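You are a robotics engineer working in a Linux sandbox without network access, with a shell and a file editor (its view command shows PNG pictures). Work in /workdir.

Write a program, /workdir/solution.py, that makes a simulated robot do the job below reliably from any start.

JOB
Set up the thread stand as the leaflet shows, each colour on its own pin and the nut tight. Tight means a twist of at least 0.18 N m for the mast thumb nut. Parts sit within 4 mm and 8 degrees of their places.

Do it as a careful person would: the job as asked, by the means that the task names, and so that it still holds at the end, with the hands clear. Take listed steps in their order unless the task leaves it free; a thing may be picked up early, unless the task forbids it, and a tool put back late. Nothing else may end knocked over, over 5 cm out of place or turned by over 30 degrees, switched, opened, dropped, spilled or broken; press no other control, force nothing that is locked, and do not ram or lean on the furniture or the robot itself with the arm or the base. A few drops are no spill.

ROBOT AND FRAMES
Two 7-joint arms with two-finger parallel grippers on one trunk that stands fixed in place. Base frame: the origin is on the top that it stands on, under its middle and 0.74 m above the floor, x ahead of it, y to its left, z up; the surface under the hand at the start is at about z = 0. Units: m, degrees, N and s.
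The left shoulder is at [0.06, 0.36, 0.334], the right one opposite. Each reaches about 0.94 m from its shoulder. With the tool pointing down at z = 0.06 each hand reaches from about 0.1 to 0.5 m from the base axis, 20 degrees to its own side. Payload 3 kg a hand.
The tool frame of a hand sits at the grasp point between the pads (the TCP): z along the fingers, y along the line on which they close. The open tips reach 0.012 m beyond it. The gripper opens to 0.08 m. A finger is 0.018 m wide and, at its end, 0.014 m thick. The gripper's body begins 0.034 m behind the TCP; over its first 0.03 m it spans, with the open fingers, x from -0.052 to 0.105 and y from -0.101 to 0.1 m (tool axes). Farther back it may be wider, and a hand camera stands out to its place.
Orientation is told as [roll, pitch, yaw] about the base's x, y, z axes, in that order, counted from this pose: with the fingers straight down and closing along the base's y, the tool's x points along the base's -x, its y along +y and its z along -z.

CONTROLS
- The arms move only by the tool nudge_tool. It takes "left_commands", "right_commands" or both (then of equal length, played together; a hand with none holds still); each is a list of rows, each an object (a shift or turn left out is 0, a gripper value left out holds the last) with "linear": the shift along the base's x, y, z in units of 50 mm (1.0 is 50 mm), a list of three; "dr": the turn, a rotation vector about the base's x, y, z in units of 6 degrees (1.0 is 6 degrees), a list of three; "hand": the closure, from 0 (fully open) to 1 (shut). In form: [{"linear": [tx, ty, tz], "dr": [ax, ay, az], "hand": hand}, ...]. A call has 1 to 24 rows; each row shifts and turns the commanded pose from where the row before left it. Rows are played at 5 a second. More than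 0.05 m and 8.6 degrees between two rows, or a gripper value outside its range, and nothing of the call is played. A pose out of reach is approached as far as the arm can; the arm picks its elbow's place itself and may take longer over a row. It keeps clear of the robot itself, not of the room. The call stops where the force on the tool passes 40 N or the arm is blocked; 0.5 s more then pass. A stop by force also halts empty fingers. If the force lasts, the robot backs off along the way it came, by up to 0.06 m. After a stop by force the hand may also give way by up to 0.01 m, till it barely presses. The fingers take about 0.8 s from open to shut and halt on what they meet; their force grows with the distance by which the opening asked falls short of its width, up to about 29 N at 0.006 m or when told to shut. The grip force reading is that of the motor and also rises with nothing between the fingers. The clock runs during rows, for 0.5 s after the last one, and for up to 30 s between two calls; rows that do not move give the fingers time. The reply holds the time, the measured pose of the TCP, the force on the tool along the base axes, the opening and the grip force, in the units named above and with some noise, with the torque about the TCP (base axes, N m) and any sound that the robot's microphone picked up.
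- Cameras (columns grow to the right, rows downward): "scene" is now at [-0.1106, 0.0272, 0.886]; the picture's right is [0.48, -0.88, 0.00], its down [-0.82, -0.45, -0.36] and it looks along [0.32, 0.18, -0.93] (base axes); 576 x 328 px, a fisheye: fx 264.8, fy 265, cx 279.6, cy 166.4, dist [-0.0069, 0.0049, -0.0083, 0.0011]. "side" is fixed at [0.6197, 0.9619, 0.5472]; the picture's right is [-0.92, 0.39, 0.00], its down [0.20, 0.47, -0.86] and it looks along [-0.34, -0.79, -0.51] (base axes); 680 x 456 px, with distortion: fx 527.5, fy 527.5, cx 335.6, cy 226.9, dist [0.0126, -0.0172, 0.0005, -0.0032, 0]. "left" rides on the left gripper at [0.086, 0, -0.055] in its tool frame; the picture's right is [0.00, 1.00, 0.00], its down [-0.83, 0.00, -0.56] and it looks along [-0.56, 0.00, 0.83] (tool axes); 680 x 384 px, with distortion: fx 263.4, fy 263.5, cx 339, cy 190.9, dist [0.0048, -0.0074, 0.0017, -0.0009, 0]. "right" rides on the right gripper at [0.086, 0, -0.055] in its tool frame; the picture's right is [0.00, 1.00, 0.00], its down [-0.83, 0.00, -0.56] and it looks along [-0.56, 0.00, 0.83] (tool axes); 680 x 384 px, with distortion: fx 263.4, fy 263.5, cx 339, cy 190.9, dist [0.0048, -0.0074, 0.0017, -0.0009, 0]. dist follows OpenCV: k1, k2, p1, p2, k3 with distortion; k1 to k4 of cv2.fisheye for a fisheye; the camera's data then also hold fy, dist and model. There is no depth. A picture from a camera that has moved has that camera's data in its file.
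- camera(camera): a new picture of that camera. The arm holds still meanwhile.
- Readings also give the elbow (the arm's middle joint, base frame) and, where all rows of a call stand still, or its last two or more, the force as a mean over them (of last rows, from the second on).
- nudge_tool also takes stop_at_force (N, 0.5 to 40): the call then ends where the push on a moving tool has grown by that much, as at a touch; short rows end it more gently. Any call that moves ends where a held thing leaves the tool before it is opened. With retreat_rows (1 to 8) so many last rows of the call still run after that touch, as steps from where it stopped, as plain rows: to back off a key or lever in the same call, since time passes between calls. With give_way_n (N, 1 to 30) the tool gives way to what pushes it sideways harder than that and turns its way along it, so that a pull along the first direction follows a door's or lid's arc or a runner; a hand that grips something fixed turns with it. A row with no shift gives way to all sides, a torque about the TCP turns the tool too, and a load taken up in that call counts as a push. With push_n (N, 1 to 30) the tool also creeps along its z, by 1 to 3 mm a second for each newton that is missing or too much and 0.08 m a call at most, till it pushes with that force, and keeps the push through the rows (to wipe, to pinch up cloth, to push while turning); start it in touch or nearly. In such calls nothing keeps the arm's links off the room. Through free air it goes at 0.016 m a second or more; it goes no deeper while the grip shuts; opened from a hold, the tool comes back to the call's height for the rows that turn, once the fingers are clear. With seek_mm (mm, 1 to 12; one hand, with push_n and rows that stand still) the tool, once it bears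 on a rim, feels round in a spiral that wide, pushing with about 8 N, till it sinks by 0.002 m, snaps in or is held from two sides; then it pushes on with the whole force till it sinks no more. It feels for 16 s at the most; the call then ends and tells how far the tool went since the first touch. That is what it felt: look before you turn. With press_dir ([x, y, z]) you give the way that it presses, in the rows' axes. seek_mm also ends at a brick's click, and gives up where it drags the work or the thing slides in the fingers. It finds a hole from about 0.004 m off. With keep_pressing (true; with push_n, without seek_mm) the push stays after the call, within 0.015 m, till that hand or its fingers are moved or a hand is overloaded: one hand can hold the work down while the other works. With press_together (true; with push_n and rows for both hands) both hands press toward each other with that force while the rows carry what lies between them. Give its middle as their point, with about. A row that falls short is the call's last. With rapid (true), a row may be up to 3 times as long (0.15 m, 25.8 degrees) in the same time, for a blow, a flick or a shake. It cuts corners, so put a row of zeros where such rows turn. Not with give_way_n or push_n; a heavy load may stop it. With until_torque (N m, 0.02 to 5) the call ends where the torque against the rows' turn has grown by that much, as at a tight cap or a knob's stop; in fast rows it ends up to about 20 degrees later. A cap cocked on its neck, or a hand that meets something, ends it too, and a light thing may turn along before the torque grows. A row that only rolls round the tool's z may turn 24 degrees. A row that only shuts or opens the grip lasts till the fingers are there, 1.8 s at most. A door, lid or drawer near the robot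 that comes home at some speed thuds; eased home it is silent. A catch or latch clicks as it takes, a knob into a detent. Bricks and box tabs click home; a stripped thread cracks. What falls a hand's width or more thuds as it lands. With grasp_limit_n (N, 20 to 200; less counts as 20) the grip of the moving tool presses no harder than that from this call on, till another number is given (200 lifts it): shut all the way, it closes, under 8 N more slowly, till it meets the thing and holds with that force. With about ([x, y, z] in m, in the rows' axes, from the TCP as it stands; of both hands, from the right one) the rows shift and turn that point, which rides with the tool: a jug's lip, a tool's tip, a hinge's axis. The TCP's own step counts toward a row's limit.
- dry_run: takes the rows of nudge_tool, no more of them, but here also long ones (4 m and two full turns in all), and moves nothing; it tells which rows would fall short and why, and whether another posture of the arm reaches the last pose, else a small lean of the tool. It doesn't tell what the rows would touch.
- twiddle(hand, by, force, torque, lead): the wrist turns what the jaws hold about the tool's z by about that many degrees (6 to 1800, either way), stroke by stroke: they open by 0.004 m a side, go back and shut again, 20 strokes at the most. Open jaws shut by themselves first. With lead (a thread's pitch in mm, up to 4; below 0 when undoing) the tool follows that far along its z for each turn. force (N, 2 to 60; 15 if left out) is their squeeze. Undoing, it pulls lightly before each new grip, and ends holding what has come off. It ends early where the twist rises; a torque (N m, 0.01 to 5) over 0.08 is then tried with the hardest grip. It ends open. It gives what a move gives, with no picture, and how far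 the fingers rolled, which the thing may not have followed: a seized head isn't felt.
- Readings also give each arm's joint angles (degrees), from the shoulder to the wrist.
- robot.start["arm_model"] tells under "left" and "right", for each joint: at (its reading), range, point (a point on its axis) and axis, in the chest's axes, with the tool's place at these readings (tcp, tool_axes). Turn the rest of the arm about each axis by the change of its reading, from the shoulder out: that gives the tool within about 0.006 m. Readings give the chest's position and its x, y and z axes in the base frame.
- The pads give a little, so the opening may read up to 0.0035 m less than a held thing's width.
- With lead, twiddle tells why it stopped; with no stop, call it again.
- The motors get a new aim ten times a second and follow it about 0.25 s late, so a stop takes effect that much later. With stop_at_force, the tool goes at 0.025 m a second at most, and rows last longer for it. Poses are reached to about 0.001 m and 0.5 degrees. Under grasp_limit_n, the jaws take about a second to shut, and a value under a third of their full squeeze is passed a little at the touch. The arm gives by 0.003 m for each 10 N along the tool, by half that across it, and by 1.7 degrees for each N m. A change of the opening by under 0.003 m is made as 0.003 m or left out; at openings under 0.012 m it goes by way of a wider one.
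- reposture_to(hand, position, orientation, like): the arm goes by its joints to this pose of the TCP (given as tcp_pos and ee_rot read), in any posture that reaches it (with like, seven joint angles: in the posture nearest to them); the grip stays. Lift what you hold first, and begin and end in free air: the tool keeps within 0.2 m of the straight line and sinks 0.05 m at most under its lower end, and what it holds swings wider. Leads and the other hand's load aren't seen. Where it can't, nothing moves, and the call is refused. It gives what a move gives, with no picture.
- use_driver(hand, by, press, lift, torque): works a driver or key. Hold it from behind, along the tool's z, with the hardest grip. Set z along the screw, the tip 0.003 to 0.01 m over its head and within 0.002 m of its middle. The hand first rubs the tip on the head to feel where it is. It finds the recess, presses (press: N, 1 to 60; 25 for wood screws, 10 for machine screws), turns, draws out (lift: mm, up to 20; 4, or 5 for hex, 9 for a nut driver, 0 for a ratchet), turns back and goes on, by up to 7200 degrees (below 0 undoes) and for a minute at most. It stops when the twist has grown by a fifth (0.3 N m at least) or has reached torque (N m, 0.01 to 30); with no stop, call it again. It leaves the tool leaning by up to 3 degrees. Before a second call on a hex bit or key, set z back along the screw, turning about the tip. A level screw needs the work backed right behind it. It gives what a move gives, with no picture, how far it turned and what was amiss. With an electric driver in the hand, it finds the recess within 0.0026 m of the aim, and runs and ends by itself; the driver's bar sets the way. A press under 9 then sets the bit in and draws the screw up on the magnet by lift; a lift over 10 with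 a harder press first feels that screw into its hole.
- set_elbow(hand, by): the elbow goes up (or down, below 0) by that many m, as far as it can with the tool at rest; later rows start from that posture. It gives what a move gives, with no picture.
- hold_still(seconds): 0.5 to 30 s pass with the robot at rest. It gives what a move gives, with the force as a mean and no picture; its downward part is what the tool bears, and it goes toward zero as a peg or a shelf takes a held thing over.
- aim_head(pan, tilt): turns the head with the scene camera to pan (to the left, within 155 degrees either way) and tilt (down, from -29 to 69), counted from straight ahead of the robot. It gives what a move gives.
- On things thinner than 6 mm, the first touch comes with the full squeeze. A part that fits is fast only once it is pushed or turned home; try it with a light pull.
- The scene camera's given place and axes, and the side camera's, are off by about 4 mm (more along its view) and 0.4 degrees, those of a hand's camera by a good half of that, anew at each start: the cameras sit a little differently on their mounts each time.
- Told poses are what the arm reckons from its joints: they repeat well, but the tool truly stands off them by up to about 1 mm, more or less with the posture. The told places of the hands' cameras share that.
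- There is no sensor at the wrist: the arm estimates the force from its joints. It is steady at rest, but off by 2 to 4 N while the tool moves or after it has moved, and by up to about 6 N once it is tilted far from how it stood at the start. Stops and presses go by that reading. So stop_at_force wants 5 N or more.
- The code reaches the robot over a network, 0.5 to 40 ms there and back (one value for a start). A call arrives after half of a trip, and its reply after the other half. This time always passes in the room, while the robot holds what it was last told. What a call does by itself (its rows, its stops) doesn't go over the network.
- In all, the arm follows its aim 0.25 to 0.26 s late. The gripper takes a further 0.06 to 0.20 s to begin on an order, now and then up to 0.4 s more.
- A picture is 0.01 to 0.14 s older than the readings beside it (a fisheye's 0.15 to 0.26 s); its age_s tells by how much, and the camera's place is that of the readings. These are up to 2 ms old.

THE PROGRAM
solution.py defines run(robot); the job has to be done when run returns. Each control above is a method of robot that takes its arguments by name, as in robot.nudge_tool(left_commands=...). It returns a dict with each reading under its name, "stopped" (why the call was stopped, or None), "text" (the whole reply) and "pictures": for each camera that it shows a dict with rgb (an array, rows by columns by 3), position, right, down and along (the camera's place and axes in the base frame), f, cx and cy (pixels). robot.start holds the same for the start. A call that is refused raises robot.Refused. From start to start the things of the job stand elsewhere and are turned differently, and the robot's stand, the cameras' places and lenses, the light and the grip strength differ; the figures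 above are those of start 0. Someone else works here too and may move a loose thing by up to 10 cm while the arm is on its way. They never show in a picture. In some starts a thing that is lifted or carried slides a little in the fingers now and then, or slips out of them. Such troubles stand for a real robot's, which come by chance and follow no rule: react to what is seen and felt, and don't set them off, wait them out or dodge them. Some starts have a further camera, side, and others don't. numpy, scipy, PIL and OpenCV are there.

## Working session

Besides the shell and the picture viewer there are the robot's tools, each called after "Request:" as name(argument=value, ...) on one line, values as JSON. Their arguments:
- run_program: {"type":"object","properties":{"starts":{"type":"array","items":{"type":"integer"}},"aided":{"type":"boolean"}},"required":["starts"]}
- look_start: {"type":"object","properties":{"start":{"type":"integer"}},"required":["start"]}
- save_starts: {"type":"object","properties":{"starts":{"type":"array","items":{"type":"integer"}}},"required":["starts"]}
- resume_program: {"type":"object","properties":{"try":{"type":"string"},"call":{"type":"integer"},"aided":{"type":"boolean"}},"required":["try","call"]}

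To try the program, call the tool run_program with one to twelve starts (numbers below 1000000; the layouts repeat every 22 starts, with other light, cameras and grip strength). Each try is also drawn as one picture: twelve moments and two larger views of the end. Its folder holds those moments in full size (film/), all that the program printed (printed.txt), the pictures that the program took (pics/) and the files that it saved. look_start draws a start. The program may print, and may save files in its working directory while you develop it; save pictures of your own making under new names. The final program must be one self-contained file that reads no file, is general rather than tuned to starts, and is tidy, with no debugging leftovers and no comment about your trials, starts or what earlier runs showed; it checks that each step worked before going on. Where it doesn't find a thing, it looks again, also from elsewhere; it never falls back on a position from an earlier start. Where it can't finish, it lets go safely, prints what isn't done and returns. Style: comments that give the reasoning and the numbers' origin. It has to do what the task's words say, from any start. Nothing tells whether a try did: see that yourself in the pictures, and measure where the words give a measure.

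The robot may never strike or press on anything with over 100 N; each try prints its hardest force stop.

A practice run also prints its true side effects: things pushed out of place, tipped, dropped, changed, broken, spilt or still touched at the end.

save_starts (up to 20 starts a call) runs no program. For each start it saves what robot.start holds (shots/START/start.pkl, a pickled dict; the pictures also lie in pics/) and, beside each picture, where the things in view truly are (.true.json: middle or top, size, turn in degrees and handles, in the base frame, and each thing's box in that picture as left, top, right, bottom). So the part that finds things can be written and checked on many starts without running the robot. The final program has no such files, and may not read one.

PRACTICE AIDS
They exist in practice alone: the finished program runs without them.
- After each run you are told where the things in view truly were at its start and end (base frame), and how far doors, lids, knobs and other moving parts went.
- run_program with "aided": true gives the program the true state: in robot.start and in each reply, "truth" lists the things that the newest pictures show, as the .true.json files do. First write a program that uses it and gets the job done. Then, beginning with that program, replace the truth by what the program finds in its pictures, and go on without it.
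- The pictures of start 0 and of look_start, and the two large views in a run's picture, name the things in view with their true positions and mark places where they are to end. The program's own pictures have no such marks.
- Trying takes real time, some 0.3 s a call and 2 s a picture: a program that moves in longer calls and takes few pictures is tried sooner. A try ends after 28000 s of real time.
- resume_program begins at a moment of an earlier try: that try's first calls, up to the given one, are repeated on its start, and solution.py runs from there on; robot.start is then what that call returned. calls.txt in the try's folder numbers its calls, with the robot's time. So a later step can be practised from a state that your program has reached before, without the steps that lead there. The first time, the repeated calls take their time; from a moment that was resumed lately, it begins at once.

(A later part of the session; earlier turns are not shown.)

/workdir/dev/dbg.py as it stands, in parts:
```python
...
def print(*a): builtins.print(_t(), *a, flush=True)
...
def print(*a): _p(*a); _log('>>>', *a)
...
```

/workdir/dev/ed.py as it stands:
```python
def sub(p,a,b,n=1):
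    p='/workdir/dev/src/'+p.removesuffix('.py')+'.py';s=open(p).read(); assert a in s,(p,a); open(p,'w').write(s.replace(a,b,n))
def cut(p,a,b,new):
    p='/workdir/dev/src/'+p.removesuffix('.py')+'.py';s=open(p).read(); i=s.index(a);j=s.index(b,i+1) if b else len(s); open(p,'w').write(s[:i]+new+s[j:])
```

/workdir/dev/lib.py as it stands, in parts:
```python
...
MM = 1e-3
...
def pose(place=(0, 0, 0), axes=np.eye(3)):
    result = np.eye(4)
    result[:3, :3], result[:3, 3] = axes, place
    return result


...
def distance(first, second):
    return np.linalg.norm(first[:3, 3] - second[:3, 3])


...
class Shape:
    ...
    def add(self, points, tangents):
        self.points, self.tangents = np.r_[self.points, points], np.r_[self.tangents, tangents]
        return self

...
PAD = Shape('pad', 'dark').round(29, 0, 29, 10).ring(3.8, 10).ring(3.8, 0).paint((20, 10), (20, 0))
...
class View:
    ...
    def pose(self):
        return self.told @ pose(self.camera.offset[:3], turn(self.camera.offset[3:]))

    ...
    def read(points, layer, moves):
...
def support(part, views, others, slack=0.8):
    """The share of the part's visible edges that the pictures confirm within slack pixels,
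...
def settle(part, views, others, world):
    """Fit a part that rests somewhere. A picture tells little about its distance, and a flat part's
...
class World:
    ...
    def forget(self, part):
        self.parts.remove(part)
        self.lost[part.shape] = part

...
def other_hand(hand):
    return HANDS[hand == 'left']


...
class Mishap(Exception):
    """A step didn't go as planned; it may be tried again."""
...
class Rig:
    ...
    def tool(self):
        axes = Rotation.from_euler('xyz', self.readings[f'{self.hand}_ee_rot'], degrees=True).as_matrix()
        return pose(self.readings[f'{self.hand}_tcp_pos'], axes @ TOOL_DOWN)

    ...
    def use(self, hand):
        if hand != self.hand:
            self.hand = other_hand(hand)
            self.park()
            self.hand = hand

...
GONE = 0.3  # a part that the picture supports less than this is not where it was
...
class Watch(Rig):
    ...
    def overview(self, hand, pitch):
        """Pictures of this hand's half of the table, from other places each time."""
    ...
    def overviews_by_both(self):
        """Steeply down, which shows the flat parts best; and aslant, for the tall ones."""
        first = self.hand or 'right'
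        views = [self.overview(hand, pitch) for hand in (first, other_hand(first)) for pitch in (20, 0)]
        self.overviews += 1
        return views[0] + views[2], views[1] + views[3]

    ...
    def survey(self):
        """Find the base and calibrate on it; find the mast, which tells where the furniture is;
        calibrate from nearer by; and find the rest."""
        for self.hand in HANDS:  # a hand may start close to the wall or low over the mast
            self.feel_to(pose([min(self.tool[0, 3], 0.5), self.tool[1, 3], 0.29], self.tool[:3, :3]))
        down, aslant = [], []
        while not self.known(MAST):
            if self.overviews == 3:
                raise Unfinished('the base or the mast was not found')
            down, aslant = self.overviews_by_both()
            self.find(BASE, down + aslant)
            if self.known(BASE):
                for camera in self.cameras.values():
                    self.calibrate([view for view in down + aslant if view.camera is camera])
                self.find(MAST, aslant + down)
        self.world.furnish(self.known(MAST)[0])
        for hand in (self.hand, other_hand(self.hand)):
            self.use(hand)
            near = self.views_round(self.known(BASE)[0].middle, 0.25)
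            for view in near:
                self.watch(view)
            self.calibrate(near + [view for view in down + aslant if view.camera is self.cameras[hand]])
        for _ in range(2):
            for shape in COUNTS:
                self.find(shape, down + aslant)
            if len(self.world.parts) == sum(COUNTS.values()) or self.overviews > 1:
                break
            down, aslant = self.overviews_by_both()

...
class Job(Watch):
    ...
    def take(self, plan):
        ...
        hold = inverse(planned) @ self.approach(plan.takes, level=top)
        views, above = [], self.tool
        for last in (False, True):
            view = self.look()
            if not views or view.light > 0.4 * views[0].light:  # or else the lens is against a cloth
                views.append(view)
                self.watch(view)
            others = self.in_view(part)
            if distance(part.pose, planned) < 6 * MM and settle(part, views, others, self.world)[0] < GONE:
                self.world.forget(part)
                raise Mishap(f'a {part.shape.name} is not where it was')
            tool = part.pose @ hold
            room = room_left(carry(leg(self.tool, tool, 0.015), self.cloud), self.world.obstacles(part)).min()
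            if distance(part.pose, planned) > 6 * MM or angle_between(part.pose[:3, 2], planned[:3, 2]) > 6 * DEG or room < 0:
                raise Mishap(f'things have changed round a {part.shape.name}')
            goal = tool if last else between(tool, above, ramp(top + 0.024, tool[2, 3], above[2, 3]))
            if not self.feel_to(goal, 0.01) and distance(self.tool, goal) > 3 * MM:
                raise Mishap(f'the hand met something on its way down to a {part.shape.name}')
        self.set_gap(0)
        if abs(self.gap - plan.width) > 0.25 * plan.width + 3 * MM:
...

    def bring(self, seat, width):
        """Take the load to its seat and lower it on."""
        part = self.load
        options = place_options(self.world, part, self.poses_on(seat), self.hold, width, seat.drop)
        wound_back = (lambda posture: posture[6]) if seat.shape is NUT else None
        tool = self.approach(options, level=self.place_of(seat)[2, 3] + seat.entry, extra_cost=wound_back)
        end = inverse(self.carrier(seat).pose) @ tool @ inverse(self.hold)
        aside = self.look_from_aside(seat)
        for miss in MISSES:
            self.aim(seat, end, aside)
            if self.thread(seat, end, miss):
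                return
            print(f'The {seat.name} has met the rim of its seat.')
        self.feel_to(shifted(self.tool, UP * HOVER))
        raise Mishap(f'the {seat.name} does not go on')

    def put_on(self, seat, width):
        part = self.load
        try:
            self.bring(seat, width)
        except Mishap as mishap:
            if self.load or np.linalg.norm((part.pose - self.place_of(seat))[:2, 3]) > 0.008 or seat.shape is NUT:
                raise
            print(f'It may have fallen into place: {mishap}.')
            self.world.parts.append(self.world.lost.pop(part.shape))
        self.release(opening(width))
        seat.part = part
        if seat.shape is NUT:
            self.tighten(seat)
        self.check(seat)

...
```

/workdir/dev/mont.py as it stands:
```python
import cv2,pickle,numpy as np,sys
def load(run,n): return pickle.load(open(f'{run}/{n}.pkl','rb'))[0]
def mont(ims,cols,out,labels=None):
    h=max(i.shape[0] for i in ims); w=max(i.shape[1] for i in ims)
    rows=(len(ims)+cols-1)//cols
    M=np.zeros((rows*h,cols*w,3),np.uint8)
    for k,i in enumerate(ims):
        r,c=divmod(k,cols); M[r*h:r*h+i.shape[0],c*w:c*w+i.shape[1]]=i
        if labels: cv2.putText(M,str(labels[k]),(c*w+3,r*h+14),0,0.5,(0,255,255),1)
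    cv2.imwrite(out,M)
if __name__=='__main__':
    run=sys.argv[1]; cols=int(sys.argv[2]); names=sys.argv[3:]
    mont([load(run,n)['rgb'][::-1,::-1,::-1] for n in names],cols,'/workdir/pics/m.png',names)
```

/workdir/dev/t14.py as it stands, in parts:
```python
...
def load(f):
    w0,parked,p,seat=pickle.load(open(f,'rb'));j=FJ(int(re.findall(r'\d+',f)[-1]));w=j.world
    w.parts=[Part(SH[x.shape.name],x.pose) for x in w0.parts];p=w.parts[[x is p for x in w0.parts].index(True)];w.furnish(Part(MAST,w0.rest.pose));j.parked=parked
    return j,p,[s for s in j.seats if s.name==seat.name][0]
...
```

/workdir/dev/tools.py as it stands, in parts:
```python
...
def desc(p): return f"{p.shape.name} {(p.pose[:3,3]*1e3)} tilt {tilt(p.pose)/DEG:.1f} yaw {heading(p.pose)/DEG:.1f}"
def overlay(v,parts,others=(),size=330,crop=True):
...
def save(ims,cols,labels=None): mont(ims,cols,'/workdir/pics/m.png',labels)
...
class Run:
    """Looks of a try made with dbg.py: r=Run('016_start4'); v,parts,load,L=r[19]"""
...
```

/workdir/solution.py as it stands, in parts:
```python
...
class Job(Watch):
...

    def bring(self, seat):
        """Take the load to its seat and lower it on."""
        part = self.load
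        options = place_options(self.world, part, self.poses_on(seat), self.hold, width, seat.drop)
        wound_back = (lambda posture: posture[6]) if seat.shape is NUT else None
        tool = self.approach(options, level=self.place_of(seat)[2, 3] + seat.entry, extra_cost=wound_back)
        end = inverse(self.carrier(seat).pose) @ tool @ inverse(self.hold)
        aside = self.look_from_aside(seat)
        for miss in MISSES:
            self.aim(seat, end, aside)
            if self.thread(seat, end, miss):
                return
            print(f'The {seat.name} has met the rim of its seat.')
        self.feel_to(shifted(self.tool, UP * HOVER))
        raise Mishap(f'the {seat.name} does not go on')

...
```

Request:
run_program(starts=[66,67,68,69,70,71], aided=true)

```text
start 66: the program ran to its end; ended at 122 s after 64 calls; force stops 0; side effects: ts pad3 is still touched; picture: runs/023_start66/film.png
truly, at the start (base frame, m): thread stand base middle [0.348, 0.154, 0.045], turned -89.0 degrees; cone pad middle [0.229, -0.007, 0.013], turned 28.0 degrees; cone holder middle [0.42, -0.01, 0.033], turned -90.0 degrees; overlock cone middle [0.345, 0.332, 0.067], turned -94.0 degrees; cone pad middle [0.253, -0.1, 0.013], turned -90.0 degrees; cone holder middle [0.415, -0.09, 0.033], turned -90.0 degrees; overlock cone middle [0.296, 0.424, 0.067], turned 9.0 degrees; cone pad middle [0.138, -0.19, 0.005], turned -128.0 degrees; cone holder middle [0.466, -0.197, 0.033], turned -143.0 degrees; overlock cone middle [0.252, 0.338, 0.067], turned -94.0 degrees; cone pad middle [0.34, -0.012, 0.013], turned -90.0 degrees; cone holder middle [0.485, -0.06, 0.033], turned -90.0 degrees; overlock cone middle [0.403, 0.424, 0.067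], turned -72.0 degrees; square mast middle [0.483, -0.145, 0.118], turned -90.0 degrees; thread guide arm middle [0.321, 0.522, 0.018], turned -4.0 degrees; thread guide arm middle [0.324, 0.572, 0.018], turned -4.0 degrees
truly, at the end (base frame, m): thread stand base middle [0.348, 0.154, 0.045], turned -89.0 degrees; cone pad middle [0.229, -0.007, 0.013], turned 28.0 degrees; cone holder middle [0.42, -0.01, 0.033], turned -90.0 degrees; overlock cone middle [0.345, 0.332, 0.067], turned -94.0 degrees; cone pad middle [0.253, -0.1, 0.013], turned -90.0 degrees; cone holder middle [0.415, -0.09, 0.033], turned -90.0 degrees; overlock cone middle [0.296, 0.424, 0.067], turned 9.0 degrees; cone pad middle [0.138, -0.19, 0.005], turned -128.0 degrees; cone holder middle [0.466, -0.197, 0.033], turned -143.0 degrees; overlock cone middle [0.252, 0.338, 0.067], turned -94.0 degrees; cone pad middle [0.339, -0.014, 0.15], turned -90.0 degrees; cone holder middle [0.485, -0.06, 0.033], turned -90.0 degrees; overlock cone middle [0.403, 0.424, 0.067], turned -72.0 degrees; square mast middle [0.483, -0.145, 0.118], turned -90.0 degrees; thread guide arm middle [0.321, 0.522, 0.018], turned -4.0 degrees; thread guide arm middle [0.324, 0.572, 0.018], turned -4.0 degrees
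[  77.4   35 c54 p16] survey 18 parts
[ 121.5   37 c63 p18] Traceback (most recent call last):
  File "solution.py", line 2087, in run
    try: _run(robot)
         ~~~~^^^^^^^
  File "solution.py", line 2004, in run
    job.do()
    ~~~~~~^^
  File "solution.py", line 1987, in do
    self.do_step(seats)
    ~~~~~~~~~~~~^^^^^^^
  File "solution.py", line 1976, in do_step
    self.deliver(plan)
    ~~~~~~~~~~~~^^^^^^
  File "solution.py", line 1957, in deliver
    return self.put_on(plan.seat, plan.width) if plan.seat else self.put_down(plan.goals, plan.tips)
           ~~~~~~~~~~~^^^^^^^^^^^^^^^^^^^^^^^
  File "solution.py", line 1896, in put_on
    self.bring(seat)
    ~~~~~~~~~~^^^^^^
  File "solution.py", line 1880, in bring
    options = place_options(self.world, part, self.poses_on(seat), self.hold, width, seat.drop)
                                                                              ^^^^^
NameError: name 'width' is not defined

[ 121.5   37 c63 p18] END

start 67: the program ran to its end; ended at 110 s after 58 calls; force stops 0; side effects: ts pad3 is still touched; picture: runs/023_start67/film.png
truly, at the start (base frame, m): thread stand base middle [0.355, 0.05, 0.045], turned -90.0 degrees; cone pad middle [0.181, -0.103, 0.005], turned -123.0 degrees; cone holder middle [0.42, -0.11, 0.033], turned -90.0 degrees; overlock cone middle [0.463, 0.315, 0.067], turned 6.0 degrees; cone pad middle [0.341, -0.293, 0.013], turned -30.0 degrees; cone holder middle [0.404, -0.207, 0.033], turned -142.0 degrees; overlock cone middle [0.183, 0.302, 0.059], turned -6.0 degrees; cone pad middle [0.181, -0.28, 0.005], turned 57.0 degrees; cone holder middle [0.415, -0.285, 0.033], turned -90.0 degrees; overlock cone middle [0.26, 0.238, 0.067],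 turned -92.0 degrees; cone pad middle [0.321, -0.14, 0.013], turned 153.0 degrees; cone holder middle [0.485, -0.102, 0.033], turned -111.0 degrees; overlock cone middle [0.374, 0.231, 0.067], turned -3.0 degrees; square mast middle [0.483, -0.245, 0.118], turned -90.0 degrees; thread guide arm middle [0.323, 0.424, 0.018], turned -2.0 degrees; thread guide arm middle [0.324, 0.474, 0.018], turned -2.0 degrees
truly, at the end (base frame, m): thread stand base middle [0.355, 0.05, 0.045], turned -90.0 degrees; cone pad middle [0.181, -0.103, 0.005], turned -123.0 degrees; cone holder middle [0.42, -0.11, 0.033], turned -90.0 degrees; overlock cone middle [0.463, 0.315, 0.067], turned 6.0 degrees; cone pad middle [0.341, -0.293, 0.013], turned -30.0 degrees; cone holder middle [0.404, -0.207, 0.033], turned -142.0 degrees; overlock cone middle [0.183, 0.302, 0.059], turned -6.0 degrees; cone pad middle [0.181, -0.28, 0.005], turned 57.0 degrees; cone holder middle [0.415, -0.285, 0.033], turned -90.0 degrees; overlock cone middle [0.26, 0.238, 0.067], turned -92.0 degrees; cone pad middle [0.32, -0.139, 0.149], turned 152.0 degrees; cone holder middle [0.485, -0.102, 0.033], turned -111.0 degrees; overlock cone middle [0.374, 0.231, 0.067], turned -3.0 degrees; square mast middle [0.483, -0.245, 0.118], turned -90.0 degrees; thread guide arm middle [0.323, 0.424, 0.018], turned -2.0 degrees; thread guide arm middle [0.324, 0.474, 0.018], turned -2.0 degrees
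[  68.8   31 c48 p16] survey 18 parts
[ 109.8   34 c57 p18] Traceback (most recent call last):
  File "solution.py", line 2087, in run
    try: _run(robot)
         ~~~~^^^^^^^
  File "solution.py", line 2004, in run
    job.do()
    ~~~~~~^^
  File "solution.py", line 1987, in do
    self.do_step(seats)
    ~~~~~~~~~~~~^^^^^^^
  File "solution.py", line 1976, in do_step
    self.deliver(plan)
    ~~~~~~~~~~~~^^^^^^
  File "solution.py", line 1957, in deliver
    return self.put_on(plan.seat, plan.width) if plan.seat else self.put_down(plan.goals, plan.tips)
           ~~~~~~~~~~~^^^^^^^^^^^^^^^^^^^^^^^
  File "solution.py", line 1896, in put_on
    self.bring(seat)
    ~~~~~~~~~~^^^^^^
  File "solution.py", line 1880, in bring
    options = place_options(self.world, part, self.poses_on(seat), self.hold, width, seat.drop)
                                                                              ^^^^^
NameError: name 'width' is not defined

[ 109.8   34 c57 p18] END

start 68: the program ran to its end; ended at 110 s after 56 calls; force stops 0; side effects: ts pad3 is still touched; picture: runs/023_start68/film.png
truly, at the start (base frame, m): thread stand base middle [0.355, -0.05, 0.045], turned -90.0 degrees; cone pad middle [0.253, -0.212, 0.013], turned -90.0 degrees; cone holder middle [0.479, -0.395, 0.033], turned 156.0 degrees; overlock cone middle [0.446, 0.107, 0.067], turned 6.0 degrees; cone pad middle [0.232, -0.3, 0.013], turned 135.0 degrees; cone holder middle [0.415, -0.29, 0.033], turned -90.0 degrees; overlock cone middle [0.185, 0.22, 0.059], turned 143.0 degrees; cone pad middle [0.222, -0.39, 0.013], turned 88.0 degrees; cone holder middle [0.387, -0.358, 0.033], turned 87.0 degrees; overlock cone middle [0.246, 0.126, 0.067], turned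 -11.0 degrees; cone pad middle [0.339, -0.243, 0.013], turned -3.0 degrees; cone holder middle [0.469, -0.195, 0.033], turned -162.0 degrees; overlock cone middle [0.383, 0.193, 0.067], turned 89.0 degrees; square mast middle [0.483, -0.345, 0.118], turned -90.0 degrees; thread guide arm middle [0.32, 0.31, 0.018], turned 0.0 degrees; thread guide arm middle [0.32, 0.36, 0.018], turned 0.0 degrees
truly, at the end (base frame, m): thread stand base middle [0.355, -0.05, 0.045], turned -90.0 degrees; cone pad middle [0.253, -0.212, 0.013], turned -90.0 degrees; cone holder middle [0.479, -0.395, 0.033], turned 156.0 degrees; overlock cone middle [0.446, 0.107, 0.067], turned 6.0 degrees; cone pad middle [0.232, -0.3, 0.013], turned 135.0 degrees; cone holder middle [0.415, -0.29, 0.033], turned -90.0 degrees; overlock cone middle [0.185, 0.22, 0.059], turned 143.0 degrees; cone pad middle [0.222, -0.39, 0.013], turned 88.0 degrees; cone holder middle [0.387, -0.358, 0.033], turned 87.0 degrees; overlock cone middle [0.246, 0.126, 0.067], turned -11.0 degrees; cone pad middle [0.339, -0.242, 0.15], turned -3.0 degrees; cone holder middle [0.469, -0.195, 0.033], turned -162.0 degrees; overlock cone middle [0.383, 0.193, 0.067], turned 89.0 degrees; square mast middle [0.483, -0.345, 0.118], turned -90.0 degrees; thread guide arm middle [0.32, 0.31, 0.018], turned 0.0 degrees; thread guide arm middle [0.32, 0.36, 0.018], turned 0.0 degrees
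[   6.8    1 c7 p2] A picture is left out: the right arm finds no way there
[  10.6    1 c12 p4] A picture is left out: the right arm finds no way there
[  56.1   24 c44 p14] survey 18 parts
[ 110.3   39 c55 p16] Traceback (most recent call last):
  File "solution.py", line 2087, in run
    try: _run(robot)
         ~~~~^^^^^^^
  File "solution.py", line 2004, in run
    job.do()
    ~~~~~~^^
  File "solution.py", line 1987, in do
    self.do_step(seats)
    ~~~~~~~~~~~~^^^^^^^
  File "solution.py", line 1976, in do_step
    self.deliver(plan)
    ~~~~~~~~~~~~^^^^^^
  File "solution.py", line 1957, in deliver
    return self.put_on(plan.seat, plan.width) if plan.seat else self.put_down(plan.goals, plan.tips)
           ~~~~~~~~~~~^^^^^^^^^^^^^^^^^^^^^^^
  File "solution.py", line 1896, in put_on
    self.bring(seat)
    ~~~~~~~~~~^^^^^^
  File "solution.py", line 1880, in bring
    options = place_options(self.world, part, self.poses_on(seat), self.hold, width, seat.drop)
                                                                              ^^^^^
NameError: name 'width' is not defined

[ 110.3   39 c55 p16] END

start 69: the program ran to its end; ended at 158 s after 74 calls; force stops 0; side effects: ts pad0 is still touched; picture: runs/023_start69/film.png
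truly, at the start (base frame, m): thread stand base middle [0.355, -0.05, 0.045], turned -90.0 degrees; cone pad middle [0.253, -0.212, 0.013], turned -90.0 degrees; cone holder middle [0.42, -0.21, 0.033], turned -90.0 degrees; overlock cone middle [0.376, 0.242, 0.067], turned 177.0 degrees; cone pad middle [0.22, -0.299, 0.013], turned 140.0 degrees; cone holder middle [0.426, -0.331, 0.033], turned -109.0 degrees; overlock cone middle [0.263, 0.218, 0.067], turned -90.0 degrees; cone pad middle [0.212, -0.398, 0.012], turned 111.0 degrees; cone holder middle [0.437, -0.403, 0.033], turned 147.0 degrees; overlock cone middle [0.117, 0.118, 0.059], turned 107.0 degrees; cone pad middle [0.34, -0.212, 0.013], turned -90.0 degrees; cone holder middle [0.485, -0.26, 0.033], turned -90.0 degrees; overlock cone middle [0.45, 0.109, 0.067], turned 61.0 degrees; square mast middle [0.483, -0.345, 0.118], turned -90.0 degrees; thread guide arm middle [0.32, 0.31, 0.018], turned 0.0 degrees; thread guide arm middle [0.32, 0.36, 0.018], turned 0.0 degrees
truly, at the end (base frame, m): thread stand base middle [0.355, -0.05, 0.045], turned -90.0 degrees; cone pad middle [0.252, -0.211, 0.15], turned -90.0 degrees; cone holder middle [0.42, -0.21, 0.033], turned -90.0 degrees; overlock cone middle [0.376, 0.242, 0.067], turned 177.0 degrees; cone pad middle [0.22, -0.299, 0.013], turned 140.0 degrees; cone holder middle [0.426, -0.331, 0.033], turned -109.0 degrees; overlock cone middle [0.263, 0.218, 0.067], turned -90.0 degrees; cone pad middle [0.212, -0.398, 0.012], turned 111.0 degrees; cone holder middle [0.437, -0.403, 0.033], turned 147.0 degrees; overlock cone middle [0.117, 0.118, 0.059], turned 107.0 degrees; cone pad middle [0.388, -0.28, 0.013], turned -93.0 degrees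; cone holder middle [0.485, -0.26, 0.033], turned -90.0 degrees; overlock cone middle [0.45, 0.109, 0.067], turned 61.0 degrees; square mast middle [0.483, -0.345, 0.118], turned -90.0 degrees; thread guide arm middle [0.32, 0.31, 0.018], turned 0.0 degrees; thread guide arm middle [0.32, 0.36, 0.018], turned 0.0 degrees
[   9.7    1 c7 p2] A picture is left out: the right arm finds no way there
[  11.1    1 c9 p3] A picture is left out: the right arm finds no way there
[  59.9   24 c45 p14] survey 18 parts
[ 100.2   37 c54 p16] Once more: the jaws did not get hold of a pad.
[ 118.1   49 c58 p17] Once more: things have changed round a pad.
[ 158.1   60 c71 p19] Traceback (most recent call last):
  File "solution.py", line 2087, in run
    try: _run(robot)
         ~~~~^^^^^^^
  File "solution.py", line 2004, in run
    job.do()
    ~~~~~~^^
  File "solution.py", line 1987, in do
    self.do_step(seats)
    ~~~~~~~~~~~~^^^^^^^
  File "solution.py", line 1976, in do_step
    self.deliver(plan)
    ~~~~~~~~~~~~^^^^^^
  File "solution.py", line 1957, in deliver
    return self.put_on(plan.seat, plan.width) if plan.seat else self.put_down(plan.goals, plan.tips)
           ~~~~~~~~~~~^^^^^^^^^^^^^^^^^^^^^^^
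  File "solution.py", line 1896, in put_on
    self.bring(seat)
    ~~~~~~~~~~^^^^^^
  File "solution.py", line 1880, in bring
    options = place_options(self.world, part, self.poses_on(seat), self.hold, width, seat.drop)
                                                                              ^^^^^
NameError: name 'width' is not defined

[ 158.1   60 c71 p19] END

start 70: the program ran to its end; ended at 116 s after 64 calls; force stops 0; side effects: ts pad1 is still touched; picture: runs/023_start70/film.png
truly, at the start (base frame, m): thread stand base middle [0.417, 0.143, 0.045], turned -91.0 degrees; cone pad middle [0.22, -0.001, 0.013], turned 4.0 degrees; cone holder middle [0.42, -0.01, 0.033], turned -90.0 degrees; overlock cone middle [0.345, 0.338, 0.067], turned -91.0 degrees; cone pad middle [0.343, -0.095, 0.013], turned -79.0 degrees; cone holder middle [0.415, -0.09, 0.033], turned -90.0 degrees; overlock cone middle [0.271, 0.444, 0.067], turned 114.0 degrees; cone pad middle [0.148, -0.191, 0.005], turned -31.0 degrees; cone holder middle [0.45, -0.193, 0.033], turned 158.0 degrees; overlock cone middle [0.251, 0.34, 0.067], turned -91.0 degrees; cone pad middle [0.34, -0.012, 0.013], turned -90.0 degrees; cone holder middle [0.485, -0.06, 0.033], turned -90.0 degrees; overlock cone middle [0.38, 0.428, 0.067], turned -27.0 degrees; square mast middle [0.483, -0.145, 0.118], turned -90.0 degrees; thread guide arm middle [0.312, 0.527, 0.018], turned -1.0 degrees; thread guide arm middle [0.313, 0.577, 0.018], turned -1.0 degrees
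truly, at the end (base frame, m): thread stand base middle [0.417, 0.143, 0.045], turned -91.0 degrees; cone pad middle [0.22, -0.001, 0.013], turned 4.0 degrees; cone holder middle [0.42, -0.01, 0.033], turned -90.0 degrees; overlock cone middle [0.345, 0.338, 0.067], turned -91.0 degrees; cone pad middle [0.344, -0.094, 0.151], turned -79.0 degrees; cone holder middle [0.415, -0.09, 0.033], turned -90.0 degrees; overlock cone middle [0.271, 0.444, 0.067], turned 114.0 degrees; cone pad middle [0.148, -0.191, 0.005], turned -31.0 degrees; cone holder middle [0.45, -0.193, 0.033], turned 158.0 degrees; overlock cone middle [0.251, 0.34, 0.067], turned -91.0 degrees; cone pad middle [0.34, -0.012, 0.013], turned -90.0 degrees; cone holder middle [0.485, -0.06, 0.033], turned -90.0 degrees; overlock cone middle [0.38, 0.428, 0.067], turned -27.0 degrees; square mast middle [0.483, -0.145, 0.118], turned -90.0 degrees; thread guide arm middle [0.312, 0.527, 0.018], turned -1.0 degrees; thread guide arm middle [0.313, 0.577, 0.018], turned -1.0 degrees
[  71.8   34 c54 p16] survey 18 parts
[ 116.0   36 c63 p18] Traceback (most recent call last):
  File "solution.py", line 2087, in run
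    try: _run(robot)
         ~~~~^^^^^^^
  File "solution.py", line 2004, in run
    job.do()
    ~~~~~~^^
  File "solution.py", line 1987, in do
    self.do_step(seats)
    ~~~~~~~~~~~~^^^^^^^
  File "solution.py", line 1976, in do_step
    self.deliver(plan)
    ~~~~~~~~~~~~^^^^^^
  File "solution.py", line 1957, in deliver
    return self.put_on(plan.seat, plan.width) if plan.seat else self.put_down(plan.goals, plan.tips)
           ~~~~~~~~~~~^^^^^^^^^^^^^^^^^^^^^^^
  File "solution.py", line 1896, in put_on
    self.bring(seat)
    ~~~~~~~~~~^^^^^^
  File "solution.py", line 1880, in bring
    options = place_options(self.world, part, self.poses_on(seat), self.hold, width, seat.drop)
                                                                              ^^^^^
NameError: name 'width' is not defined

[ 116.0   36 c63 p18] END

start 71: the program ran to its end; ended at 114 s after 58 calls; force stops 0; side effects: ts pad3 is still touched; picture: runs/023_start71/film.png
truly, at the start (base frame, m): thread stand base middle [0.355, 0.05, 0.045], turned -90.0 degrees; cone pad middle [0.253, -0.112, 0.013], turned -90.0 degrees; cone holder middle [0.42, -0.11, 0.033], turned -90.0 degrees; overlock cone middle [0.357, 0.222, 0.067], turned -90.0 degrees; cone pad middle [0.253, -0.2, 0.013], turned -90.0 degrees; cone holder middle [0.411, -0.21, 0.033], turned 127.0 degrees; overlock cone middle [0.237, 0.321, 0.067], turned 175.0 degrees; cone pad middle [0.14, -0.221, 0.005], turned -167.0 degrees; cone holder middle [0.461, -0.291, 0.033], turned 86.0 degrees; overlock cone middle [0.273, 0.236, 0.067], turned 163.0 degrees; cone pad middle [0.34, -0.112, 0.013], turned -90.0 degrees; cone holder middle [0.485, -0.16, 0.033], turned -90.0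 degrees; overlock cone middle [0.357, 0.318, 0.067], turned -90.0 degrees; square mast middle [0.483, -0.245, 0.118], turned -90.0 degrees; thread guide arm middle [0.32, 0.41, 0.018], turned 0.0 degrees; thread guide arm middle [0.32, 0.46, 0.018], turned 0.0 degrees
truly, at the end (base frame, m): thread stand base middle [0.355, 0.05, 0.045], turned -90.0 degrees; cone pad middle [0.253, -0.112, 0.013], turned -90.0 degrees; cone holder middle [0.42, -0.11, 0.033], turned -90.0 degrees; overlock cone middle [0.357, 0.222, 0.067], turned -90.0 degrees; cone pad middle [0.253, -0.2, 0.013], turned -90.0 degrees; cone holder middle [0.411, -0.21, 0.033], turned 127.0 degrees; overlock cone middle [0.237, 0.321, 0.067], turned 175.0 degrees; cone pad middle [0.14, -0.221, 0.005], turned -167.0 degrees; cone holder middle [0.461, -0.291, 0.033], turned 86.0 degrees; overlock cone middle [0.273, 0.236, 0.067], turned 163.0 degrees; cone pad middle [0.34, -0.113, 0.151], turned -90.0 degrees; cone holder middle [0.485, -0.16, 0.033], turned -90.0 degrees; overlock cone middle [0.357, 0.318, 0.067], turned -90.0 degrees; square mast middle [0.483, -0.245, 0.118], turned -90.0 degrees; thread guide arm middle [0.32, 0.41, 0.018], turned 0.0 degrees; thread guide arm middle [0.32, 0.46, 0.018], turned 0.0 degrees
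[  65.9   40 c49 p16] survey 18 parts
[ 114.4   47 c57 p18] Traceback (most recent call last):
  File "solution.py", line 2087, in run
    try: _run(robot)
         ~~~~^^^^^^^
  File "solution.py", line 2004, in run
    job.do()
    ~~~~~~^^
  File "solution.py", line 1987, in do
    self.do_step(seats)
    ~~~~~~~~~~~~^^^^^^^
  File "solution.py", line 1976, in do_step
    self.deliver(plan)
    ~~~~~~~~~~~~^^^^^^
  File "solution.py", line 1957, in deliver
    return self.put_on(plan.seat, plan.width) if plan.seat else self.put_down(plan.goals, plan.tips)
           ~~~~~~~~~~~^^^^^^^^^^^^^^^^^^^^^^^
  File "solution.py", line 1896, in put_on
    self.bring(seat)
    ~~~~~~~~~~^^^^^^
  File "solution.py", line 1880, in bring
    options = place_options(self.world, part, self.poses_on(seat), self.hold, width, seat.drop)
                                                                              ^^^^^
NameError: name 'width' is not defined

[ 114.4   47 c57 p18] END
```

```bash
cd /workdir/dev; python3 - <<'EOF'
from ed import *
sub('9b_job', "    def bring(self, seat):", "    def bring(self, seat, width):")
sub('9b_job', "            self.bring(seat)\n", "            self.bring(seat, width)\n")
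EOF
cat build.py; python3 -m pyflakes --version 2>&1 | head -1
cat > lint.py <<'EOF'
"""Undefined globals and unused module-level names."""
import sys, dis, builtins, types, re
src = open(sys.argv[1]).read(); code = compile(src, sys.argv[1], 'exec'); ns = {'__name__': 'x'}; exec(code, ns)
used = set()
def walk(c):
    for i in dis.get_instructions(c):
        if i.opname in ('LOAD_GLOBAL', 'LOAD_NAME'):
            used.add(i.argval)
            if i.opname == 'LOAD_GLOBAL' and i.argval not in ns and not hasattr(builtins, i.argval): print('UNDEFINED', i.argval, 'in', c.co_name)
    for k in c.co_consts:
        if isinstance(k, types.CodeType): walk(k)
walk(code)
print('unused:', [n for n in ns if n not in used and not n.startswith('_') and n != 'run'])
attrs = set(re.findall(r'self\.(\w+)', src)); defined = set(re.findall(r'def (\w+)', src)) | {a for line in src.split('\n') for m in re.findall(r'^(.*?)(?<![=!<>+\-|])=(?!=)', line) for a in re.findall(r'self\.(\w+)', m)}
print('attrs never set:', attrs - defined, '| methods never called:', [d for d in re.findall(r'    def (\w+)', src) if len(re.findall(r'\b' + d + r'\b', src)) < 2 and not d.startswith('_')])
EOF
python3 build.py; python3 lint.py lib.py; python3 build.py dbg.py; grep -h "REFUSED\|SHORT" ../runs/023_*/log.txt | cut -c1-260; grep -v "^\[.*\]   " ../runs/023_start69/log.txt | tail -12 | cut -c1-200
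```

```text
import glob,sys
src=''.join(open(f).read() for f in sorted(glob.glob('/workdir/dev/src/[0-9]*.py')))
open('/workdir/dev/lib.py','w').write(src)
if len(sys.argv)>1:
    extra='' if sys.argv[1]=='final' else open(sys.argv[1]).read()
    open('/workdir/solution.py','w').write(src+extra)
python3.13: No module named pyflakes
unused: ['heading']
attrs never set: set() | methods never called: []
  File "solution.py", line 1957, in deliver
    return self.put_on(plan.seat, plan.width) if plan.seat else self.put_down(plan.goals, plan.tips)
           ~~~~~~~~~~~^^^^^^^^^^^^^^^^^^^^^^^
  File "solution.py", line 1896, in put_on
    self.bring(seat)
    ~~~~~~~~~~^^^^^^
  File "solution.py", line 1880, in bring
    options = place_options(self.world, part, self.poses_on(seat), self.hold, width, seat.drop)
                                                                              ^^^^^
NameError: name 'width' is not defined

[ 158.1   60 c71 p19] >>> END
```

```bash
cd /workdir/dev; grep -h ">>>\|PLAN\|MOVED\|TOOK" ../runs/023_start69/log.txt | cut -c1-200 | head; sed -n 1,12p ../runs/023_start68/log.txt | cut -c1-220; cat > /tmp/a.py <<'EOF'
from tools import *
r=Run('023_start68')
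st=pickle.load(open('/workdir/shots/2/start.pkl','rb'))
print({k:v for k,v in st.items() if 'tcp' in k or 'angles' in k})
EOF
PYTHONPATH=$PYTHONPATH:. python3 /tmp/a.py; head -3 ../runs/023_start68/calls.txt | cut -c1-300
```

```text
[   9.7    1 c7 p2] >>> A picture is left out: the right arm finds no way there
[  11.1    1 c9 p3] >>> A picture is left out: the right arm finds no way there
[  59.9   24 c45 p14] >>> survey 18 parts
[  59.9   36 c45 p14] PLAN right pad [ 339.8 -212.6    8.1] tilt 0.0 yaw 0.2 s0.91 -> pad for black cost 3.5
[ 100.2   37 c54 p16] >>> Once more: the jaws did not get hold of a pad.
[ 100.2   49 c54 p16] PLAN right pad [ 339.9 -212.5    9. ] tilt 0.0 yaw 0.2 s0.50 -> pad for black cost 4.7
[ 118.1   49 c58 p17] MOVED pad [ 387.5 -281.2    8.9] tilt 0.0 yaw -0.0 s0.50 by 84
[ 118.1   49 c58 p17] >>> Once more: things have changed round a pad.
[ 118.1   60 c58 p17] PLAN left pad [ 253.  -212.5    8.3] tilt 0.0 yaw 0.1 s0.95 -> pad for black cost 4.7
[ 158.1   60 c71 p19] TOOK pad [ 251.5 -211.3  145.7] tilt 0.1 yaw -89.8 s0.94 gap 48.7 lean 0
[   1.1    1 c1 p0]   nudge l 1.1s [484.2 -23.2 289.5] [0. 0. 0.] F[-2.   1.2  1.6] gap 80.1 stop_at_force=7 
[   2.7    1 c2 p0]   nudge r 1.6s [ 488.9 -461.1  289.7] [0. 0. 0.] F[-0.1 -2.3  0.1] gap 80.1 stop_at_force=7 
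[   4.2    1 c3 p0]   repos r 1.5s [ 287.6 -420.1  297.3] [ 0.  19.7  0.2] F[ 1.1 -1.   0.5] gap 80.1 dq [  2. -28.  -1.  18.  -4.  30.   3.] err 0.4 rooms [ 72. 469. 179.  52.] 
[   4.2    1 c4 p1]   look 1
[   5.6    1 c5 p1]   repos r 1.4s [ 306.8 -321.1  296.4] [-0.1 18.9  0.1] F[-0.5 -2.2  1.1] gap 80.1 dq [19.  3. -0. -2.  6. -2. 17.] err 0.3 rooms [ 72. 466. 113.  52.] 
[   6.8    1 c6 p1]   repos r 1.2s [ 287.6 -220.   296.7] [-0.3 19.8  0. ] F[-0.4 -1.9  1. ] gap 80.1 dq [19.  3. -1. -2.  6. -2. 16.] err 1.1 rooms [ 88. 435.  61.  52.] 
[   6.8    1 c7 p2]   look 2
[   6.8    1 c7 p2] >>> A picture is left out: the right arm finds no way there
[   8.1    1 c8 p2]   repos r 1.3s [ 356.7 -220.3  284.8] [-0.1  0.2  0. ] F[-0.9 -0.8  1.6] gap 80.1 dq [  1.   1.  -1.   4.  -9. -23.   3.] err 1.0 rooms [114. 434.  28.  52.] 
[   8.1    1 c9 p3]   look 3
[   9.4    1 c10 p3]   repos r 1.3s [ 372.9 -321.8  285.2] [0.  0.1 0. ] F[-0.6 -1.9  1.3] gap 80.1 dq [-18.  -3.  -1.   2.  -0.   1. -18.] err 0.3 rooms [117. 463.  38.  52.] 
[  10.6    1 c11 p3]   repos r 1.2s [ 356.5 -420.4  284.8] [0.  0.1 0. ] F[-0.7 -2.6  1. ] gap 80.1 dq [-18.  -3.  -1.   2.  -1.   1. -18.] err 0.3 rooms [106. 466. 114.  52.] 
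{'left_tcp_pos': [0.5164, 0.0028, 0.3534], 'left_joint angles': [33.4, 4.6, 4.8, 109.6, -0.4, 65.8, 38.4], 'right_tcp_pos': [0.3829, -0.4681, 0.3586], 'right_joint angles': [-18.2, -39.0, -0.3, 150.8, -0.2, 68.2, -18.4]}
1 1.1 s nudge_tool
2 2.7 s nudge_tool
3 4.2 s reposture_to
```

```bash
cd /workdir/dev; cat > /tmp/a.py <<'EOF'
from tools import *
r=Run('023_start69')
ims=[]
for n in (15,16,17):
    v,parts,load,l=r[n]
    p=min([p for p in parts if p.shape is PAD],key=lambda p:np.linalg.norm(p.pose[:2,3]-[.34,-.212]))
    print(n,desc(p),support(p,[v],[q for q in parts if q is not p]),[(t['name'],t['centre']) for t in l['truth'] if 'pad' in t['name']])
    ims.append(overlay(v,[p],parts,crop=False))
save(ims,2)
EOF
PYTHONPATH=$PYTHONPATH:. python3 /tmp/a.py; grep -A14 "PLAN right pad \[ 339.8" ../runs/023_start69/log.txt | cut -c1-170
```

```text
15 pad [ 339.8 -212.6    8.1] tilt 0.0 yaw 0.2 (np.float64(0.871170287446978), np.float64(1.0)) [('cone pad', [0.253, -0.212, 0.013]), ('cone pad', [0.22, -0.299, 0.013]), ('cone pad', [0.212, -0.398, 0.012]), ('cone pad', [0.34, -0.212, 0.013])]
16 pad [ 339.9 -212.5    9. ] tilt 0.0 yaw 0.2 (np.float64(0.008208282184990675), np.float64(1.0)) [('cone pad', [0.253, -0.212, 0.013]), ('cone pad', [0.22, -0.299, 0.013]), ('cone pad', [0.212, -0.398, 0.012]), ('cone pad', [0.388, -0.28, 0.013])]
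17 pad [ 339.9 -212.5    9. ] tilt 0.0 yaw 0.2 (np.float64(0.006360277414397866), np.float64(1.0)) [('cone pad', [0.253, -0.212, 0.013]), ('cone pad', [0.22, -0.299, 0.013]), ('cone pad', [0.212, -0.398, 0.012]), ('cone pad', [0.388, -0.28, 0.013])]
[  59.9   36 c45 p14] PLAN right pad [ 339.8 -212.6    8.1] tilt 0.0 yaw 0.2 s0.91 -> pad for black cost 3.5
[  86.1   36 c46 p14]   nudge r 26.2s [329.2  -3.4 198.1] [  0.   -0.2 -59.8] F[ 0.8  0.5 -0.6] gap 69.0  
[  87.5   36 c47 p14]   repos r 1.4s [ 365.5 -126.4  188.4] [ -0.2  -3.3 -40.9] F[-0.7  1.2 -0.4] gap 69.0 dq [  3.  -9. -19.  12. -11.  -3. -25.] err 5.1 rooms [145. 248
[  88.9   36 c48 p14]   repos r 1.4s [ 339.6 -212.9  159.5] [  0.2   0.  -19.8] F[ 0.5  0.3 -0.3] gap 69.0 dq [  8.  -9. -24.  12. -14.  -3. -23.] err 2.9 rooms [ 61. 346
[  88.9   36 c49 p15]   look 15
[  94.7   36 c50 p15]   nudge r 5.8s [ 340.  -212.8   42.2] [  0.1   0.  -20. ] F[-0.3 -0.8 -0.1] gap 69.0 stop_at_force=7 
[  94.7   36 c51 p16]   look 16
[  96.8   37 c52 p16]   nudge r 2.1s [ 340.1 -212.6   23.2] [ -0.4  -0.1 -19.5] F[0.2 0.7 0. ] gap 69.0 stop_at_force=7 
[  98.5   37 c53 p16]   nudge r 1.7s [ 340.  -212.6   23.2] [ -0.4  -0.1 -19.5] F[0.2 0.7 0.1] gap 0.0  
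[ 100.2   37 c54 p16]   nudge r 1.7s [ 340.1 -212.6   23.1] [ -0.4  -0.1 -19.5] F[0.2 0.7 0.1] gap 68.8  
[ 100.2   37 c54 p16] >>> Once more: the jaws did not get hold of a pad.
[ 100.2   49 c54 p16] PLAN right pad [ 339.9 -212.5    9. ] tilt 0.0 yaw 0.2 s0.50 -> pad for black cost 4.7
[ 114.7   49 c55 p16]   nudge r 14.5s [ 339.3 -212.7  173.1] [ -0.4  -0.1 -19.6] F[ 0.   0.4 -1.6] gap 68.8  
[ 116.3   49 c56 p16]   repos r 1.6s [ 347.8 -218.6  176.8] [-4.6  2.7 14.8] F[ 0.8 -0.1  0.5] gap 68.8 dq [-11.   5.  15.  -3.   9.   3. -40.] err 0.2 rooms [ 69. 397. 4
[ 118.1   49 c57 p16]   repos r 1.8s [ 340.3 -212.4  161.7] [ 0.1 10.1 50.1] F[ 0.6 -0.1  0.9] gap 68.8 dq [-17.   6.  21.  -2.  14.   2. -43.] err 0.2 rooms [ 99. 369. 4
```

View /workdir/pics/m.png

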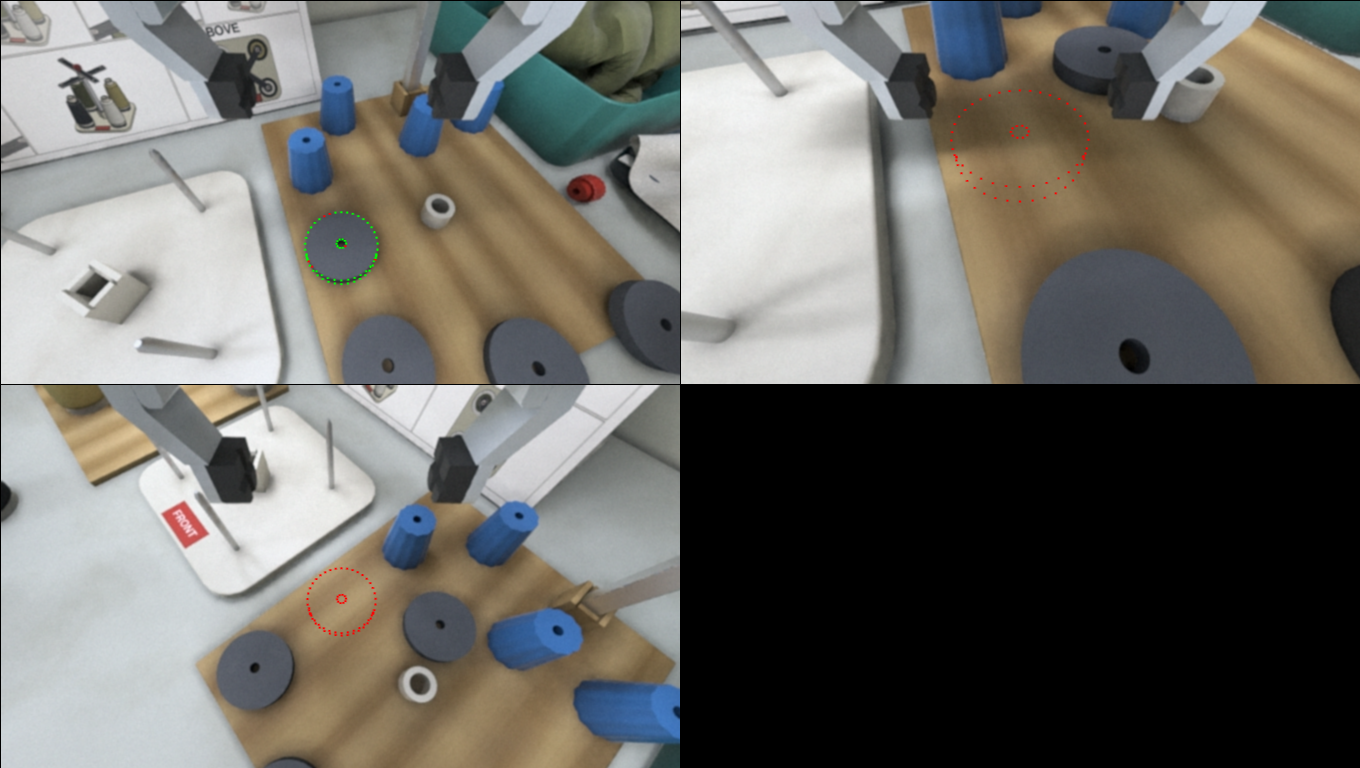

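```bash
cd /workdir/dev; python3 - <<'EOF'
from ed import *
sub('9b_job', '''            if distance(part.pose, planned) < 6 * MM and settle(part, views, others, self.world)[0] < GONE:
                self.world.forget(part)
                raise Mishap(f'a {part.shape.name} is not where it was')
''', '''            if distance(part.pose, planned) < 6 * MM:
                settle(part, views, others, self.world)
                newest, shown = support(part, views[-1:], others, slack=2)
                if part.score < GONE or (shown > 0.3 and newest < GONE / 2):
                    self.world.forget(part)
                    raise Mishap(f'a {part.shape.name} is not where it was')
''')
sub('9a_watch', '''self.tool[:3, :3]))
        down, aslant = [], []
''', '''self.tool[:3, :3]))
        self.use(other_hand(self.hand))
        down, aslant = [], []
''')
sub('9a_watch', '''        first = self.hand or 'right'
        views = [self.overview(hand, pitch) for hand in (first, other_hand(first)) for pitch in (20, 0)]
''', '''        views = [self.overview(hand, pitch) for hand in (self.hand, other_hand(self.hand)) for pitch in (20, 0)]
''')
EOF
python3 build.py; python3 lint.py lib.py; python3 build.py dbg.py
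```

```text
unused: ['heading']
attrs never set: set() | methods never called: []
```

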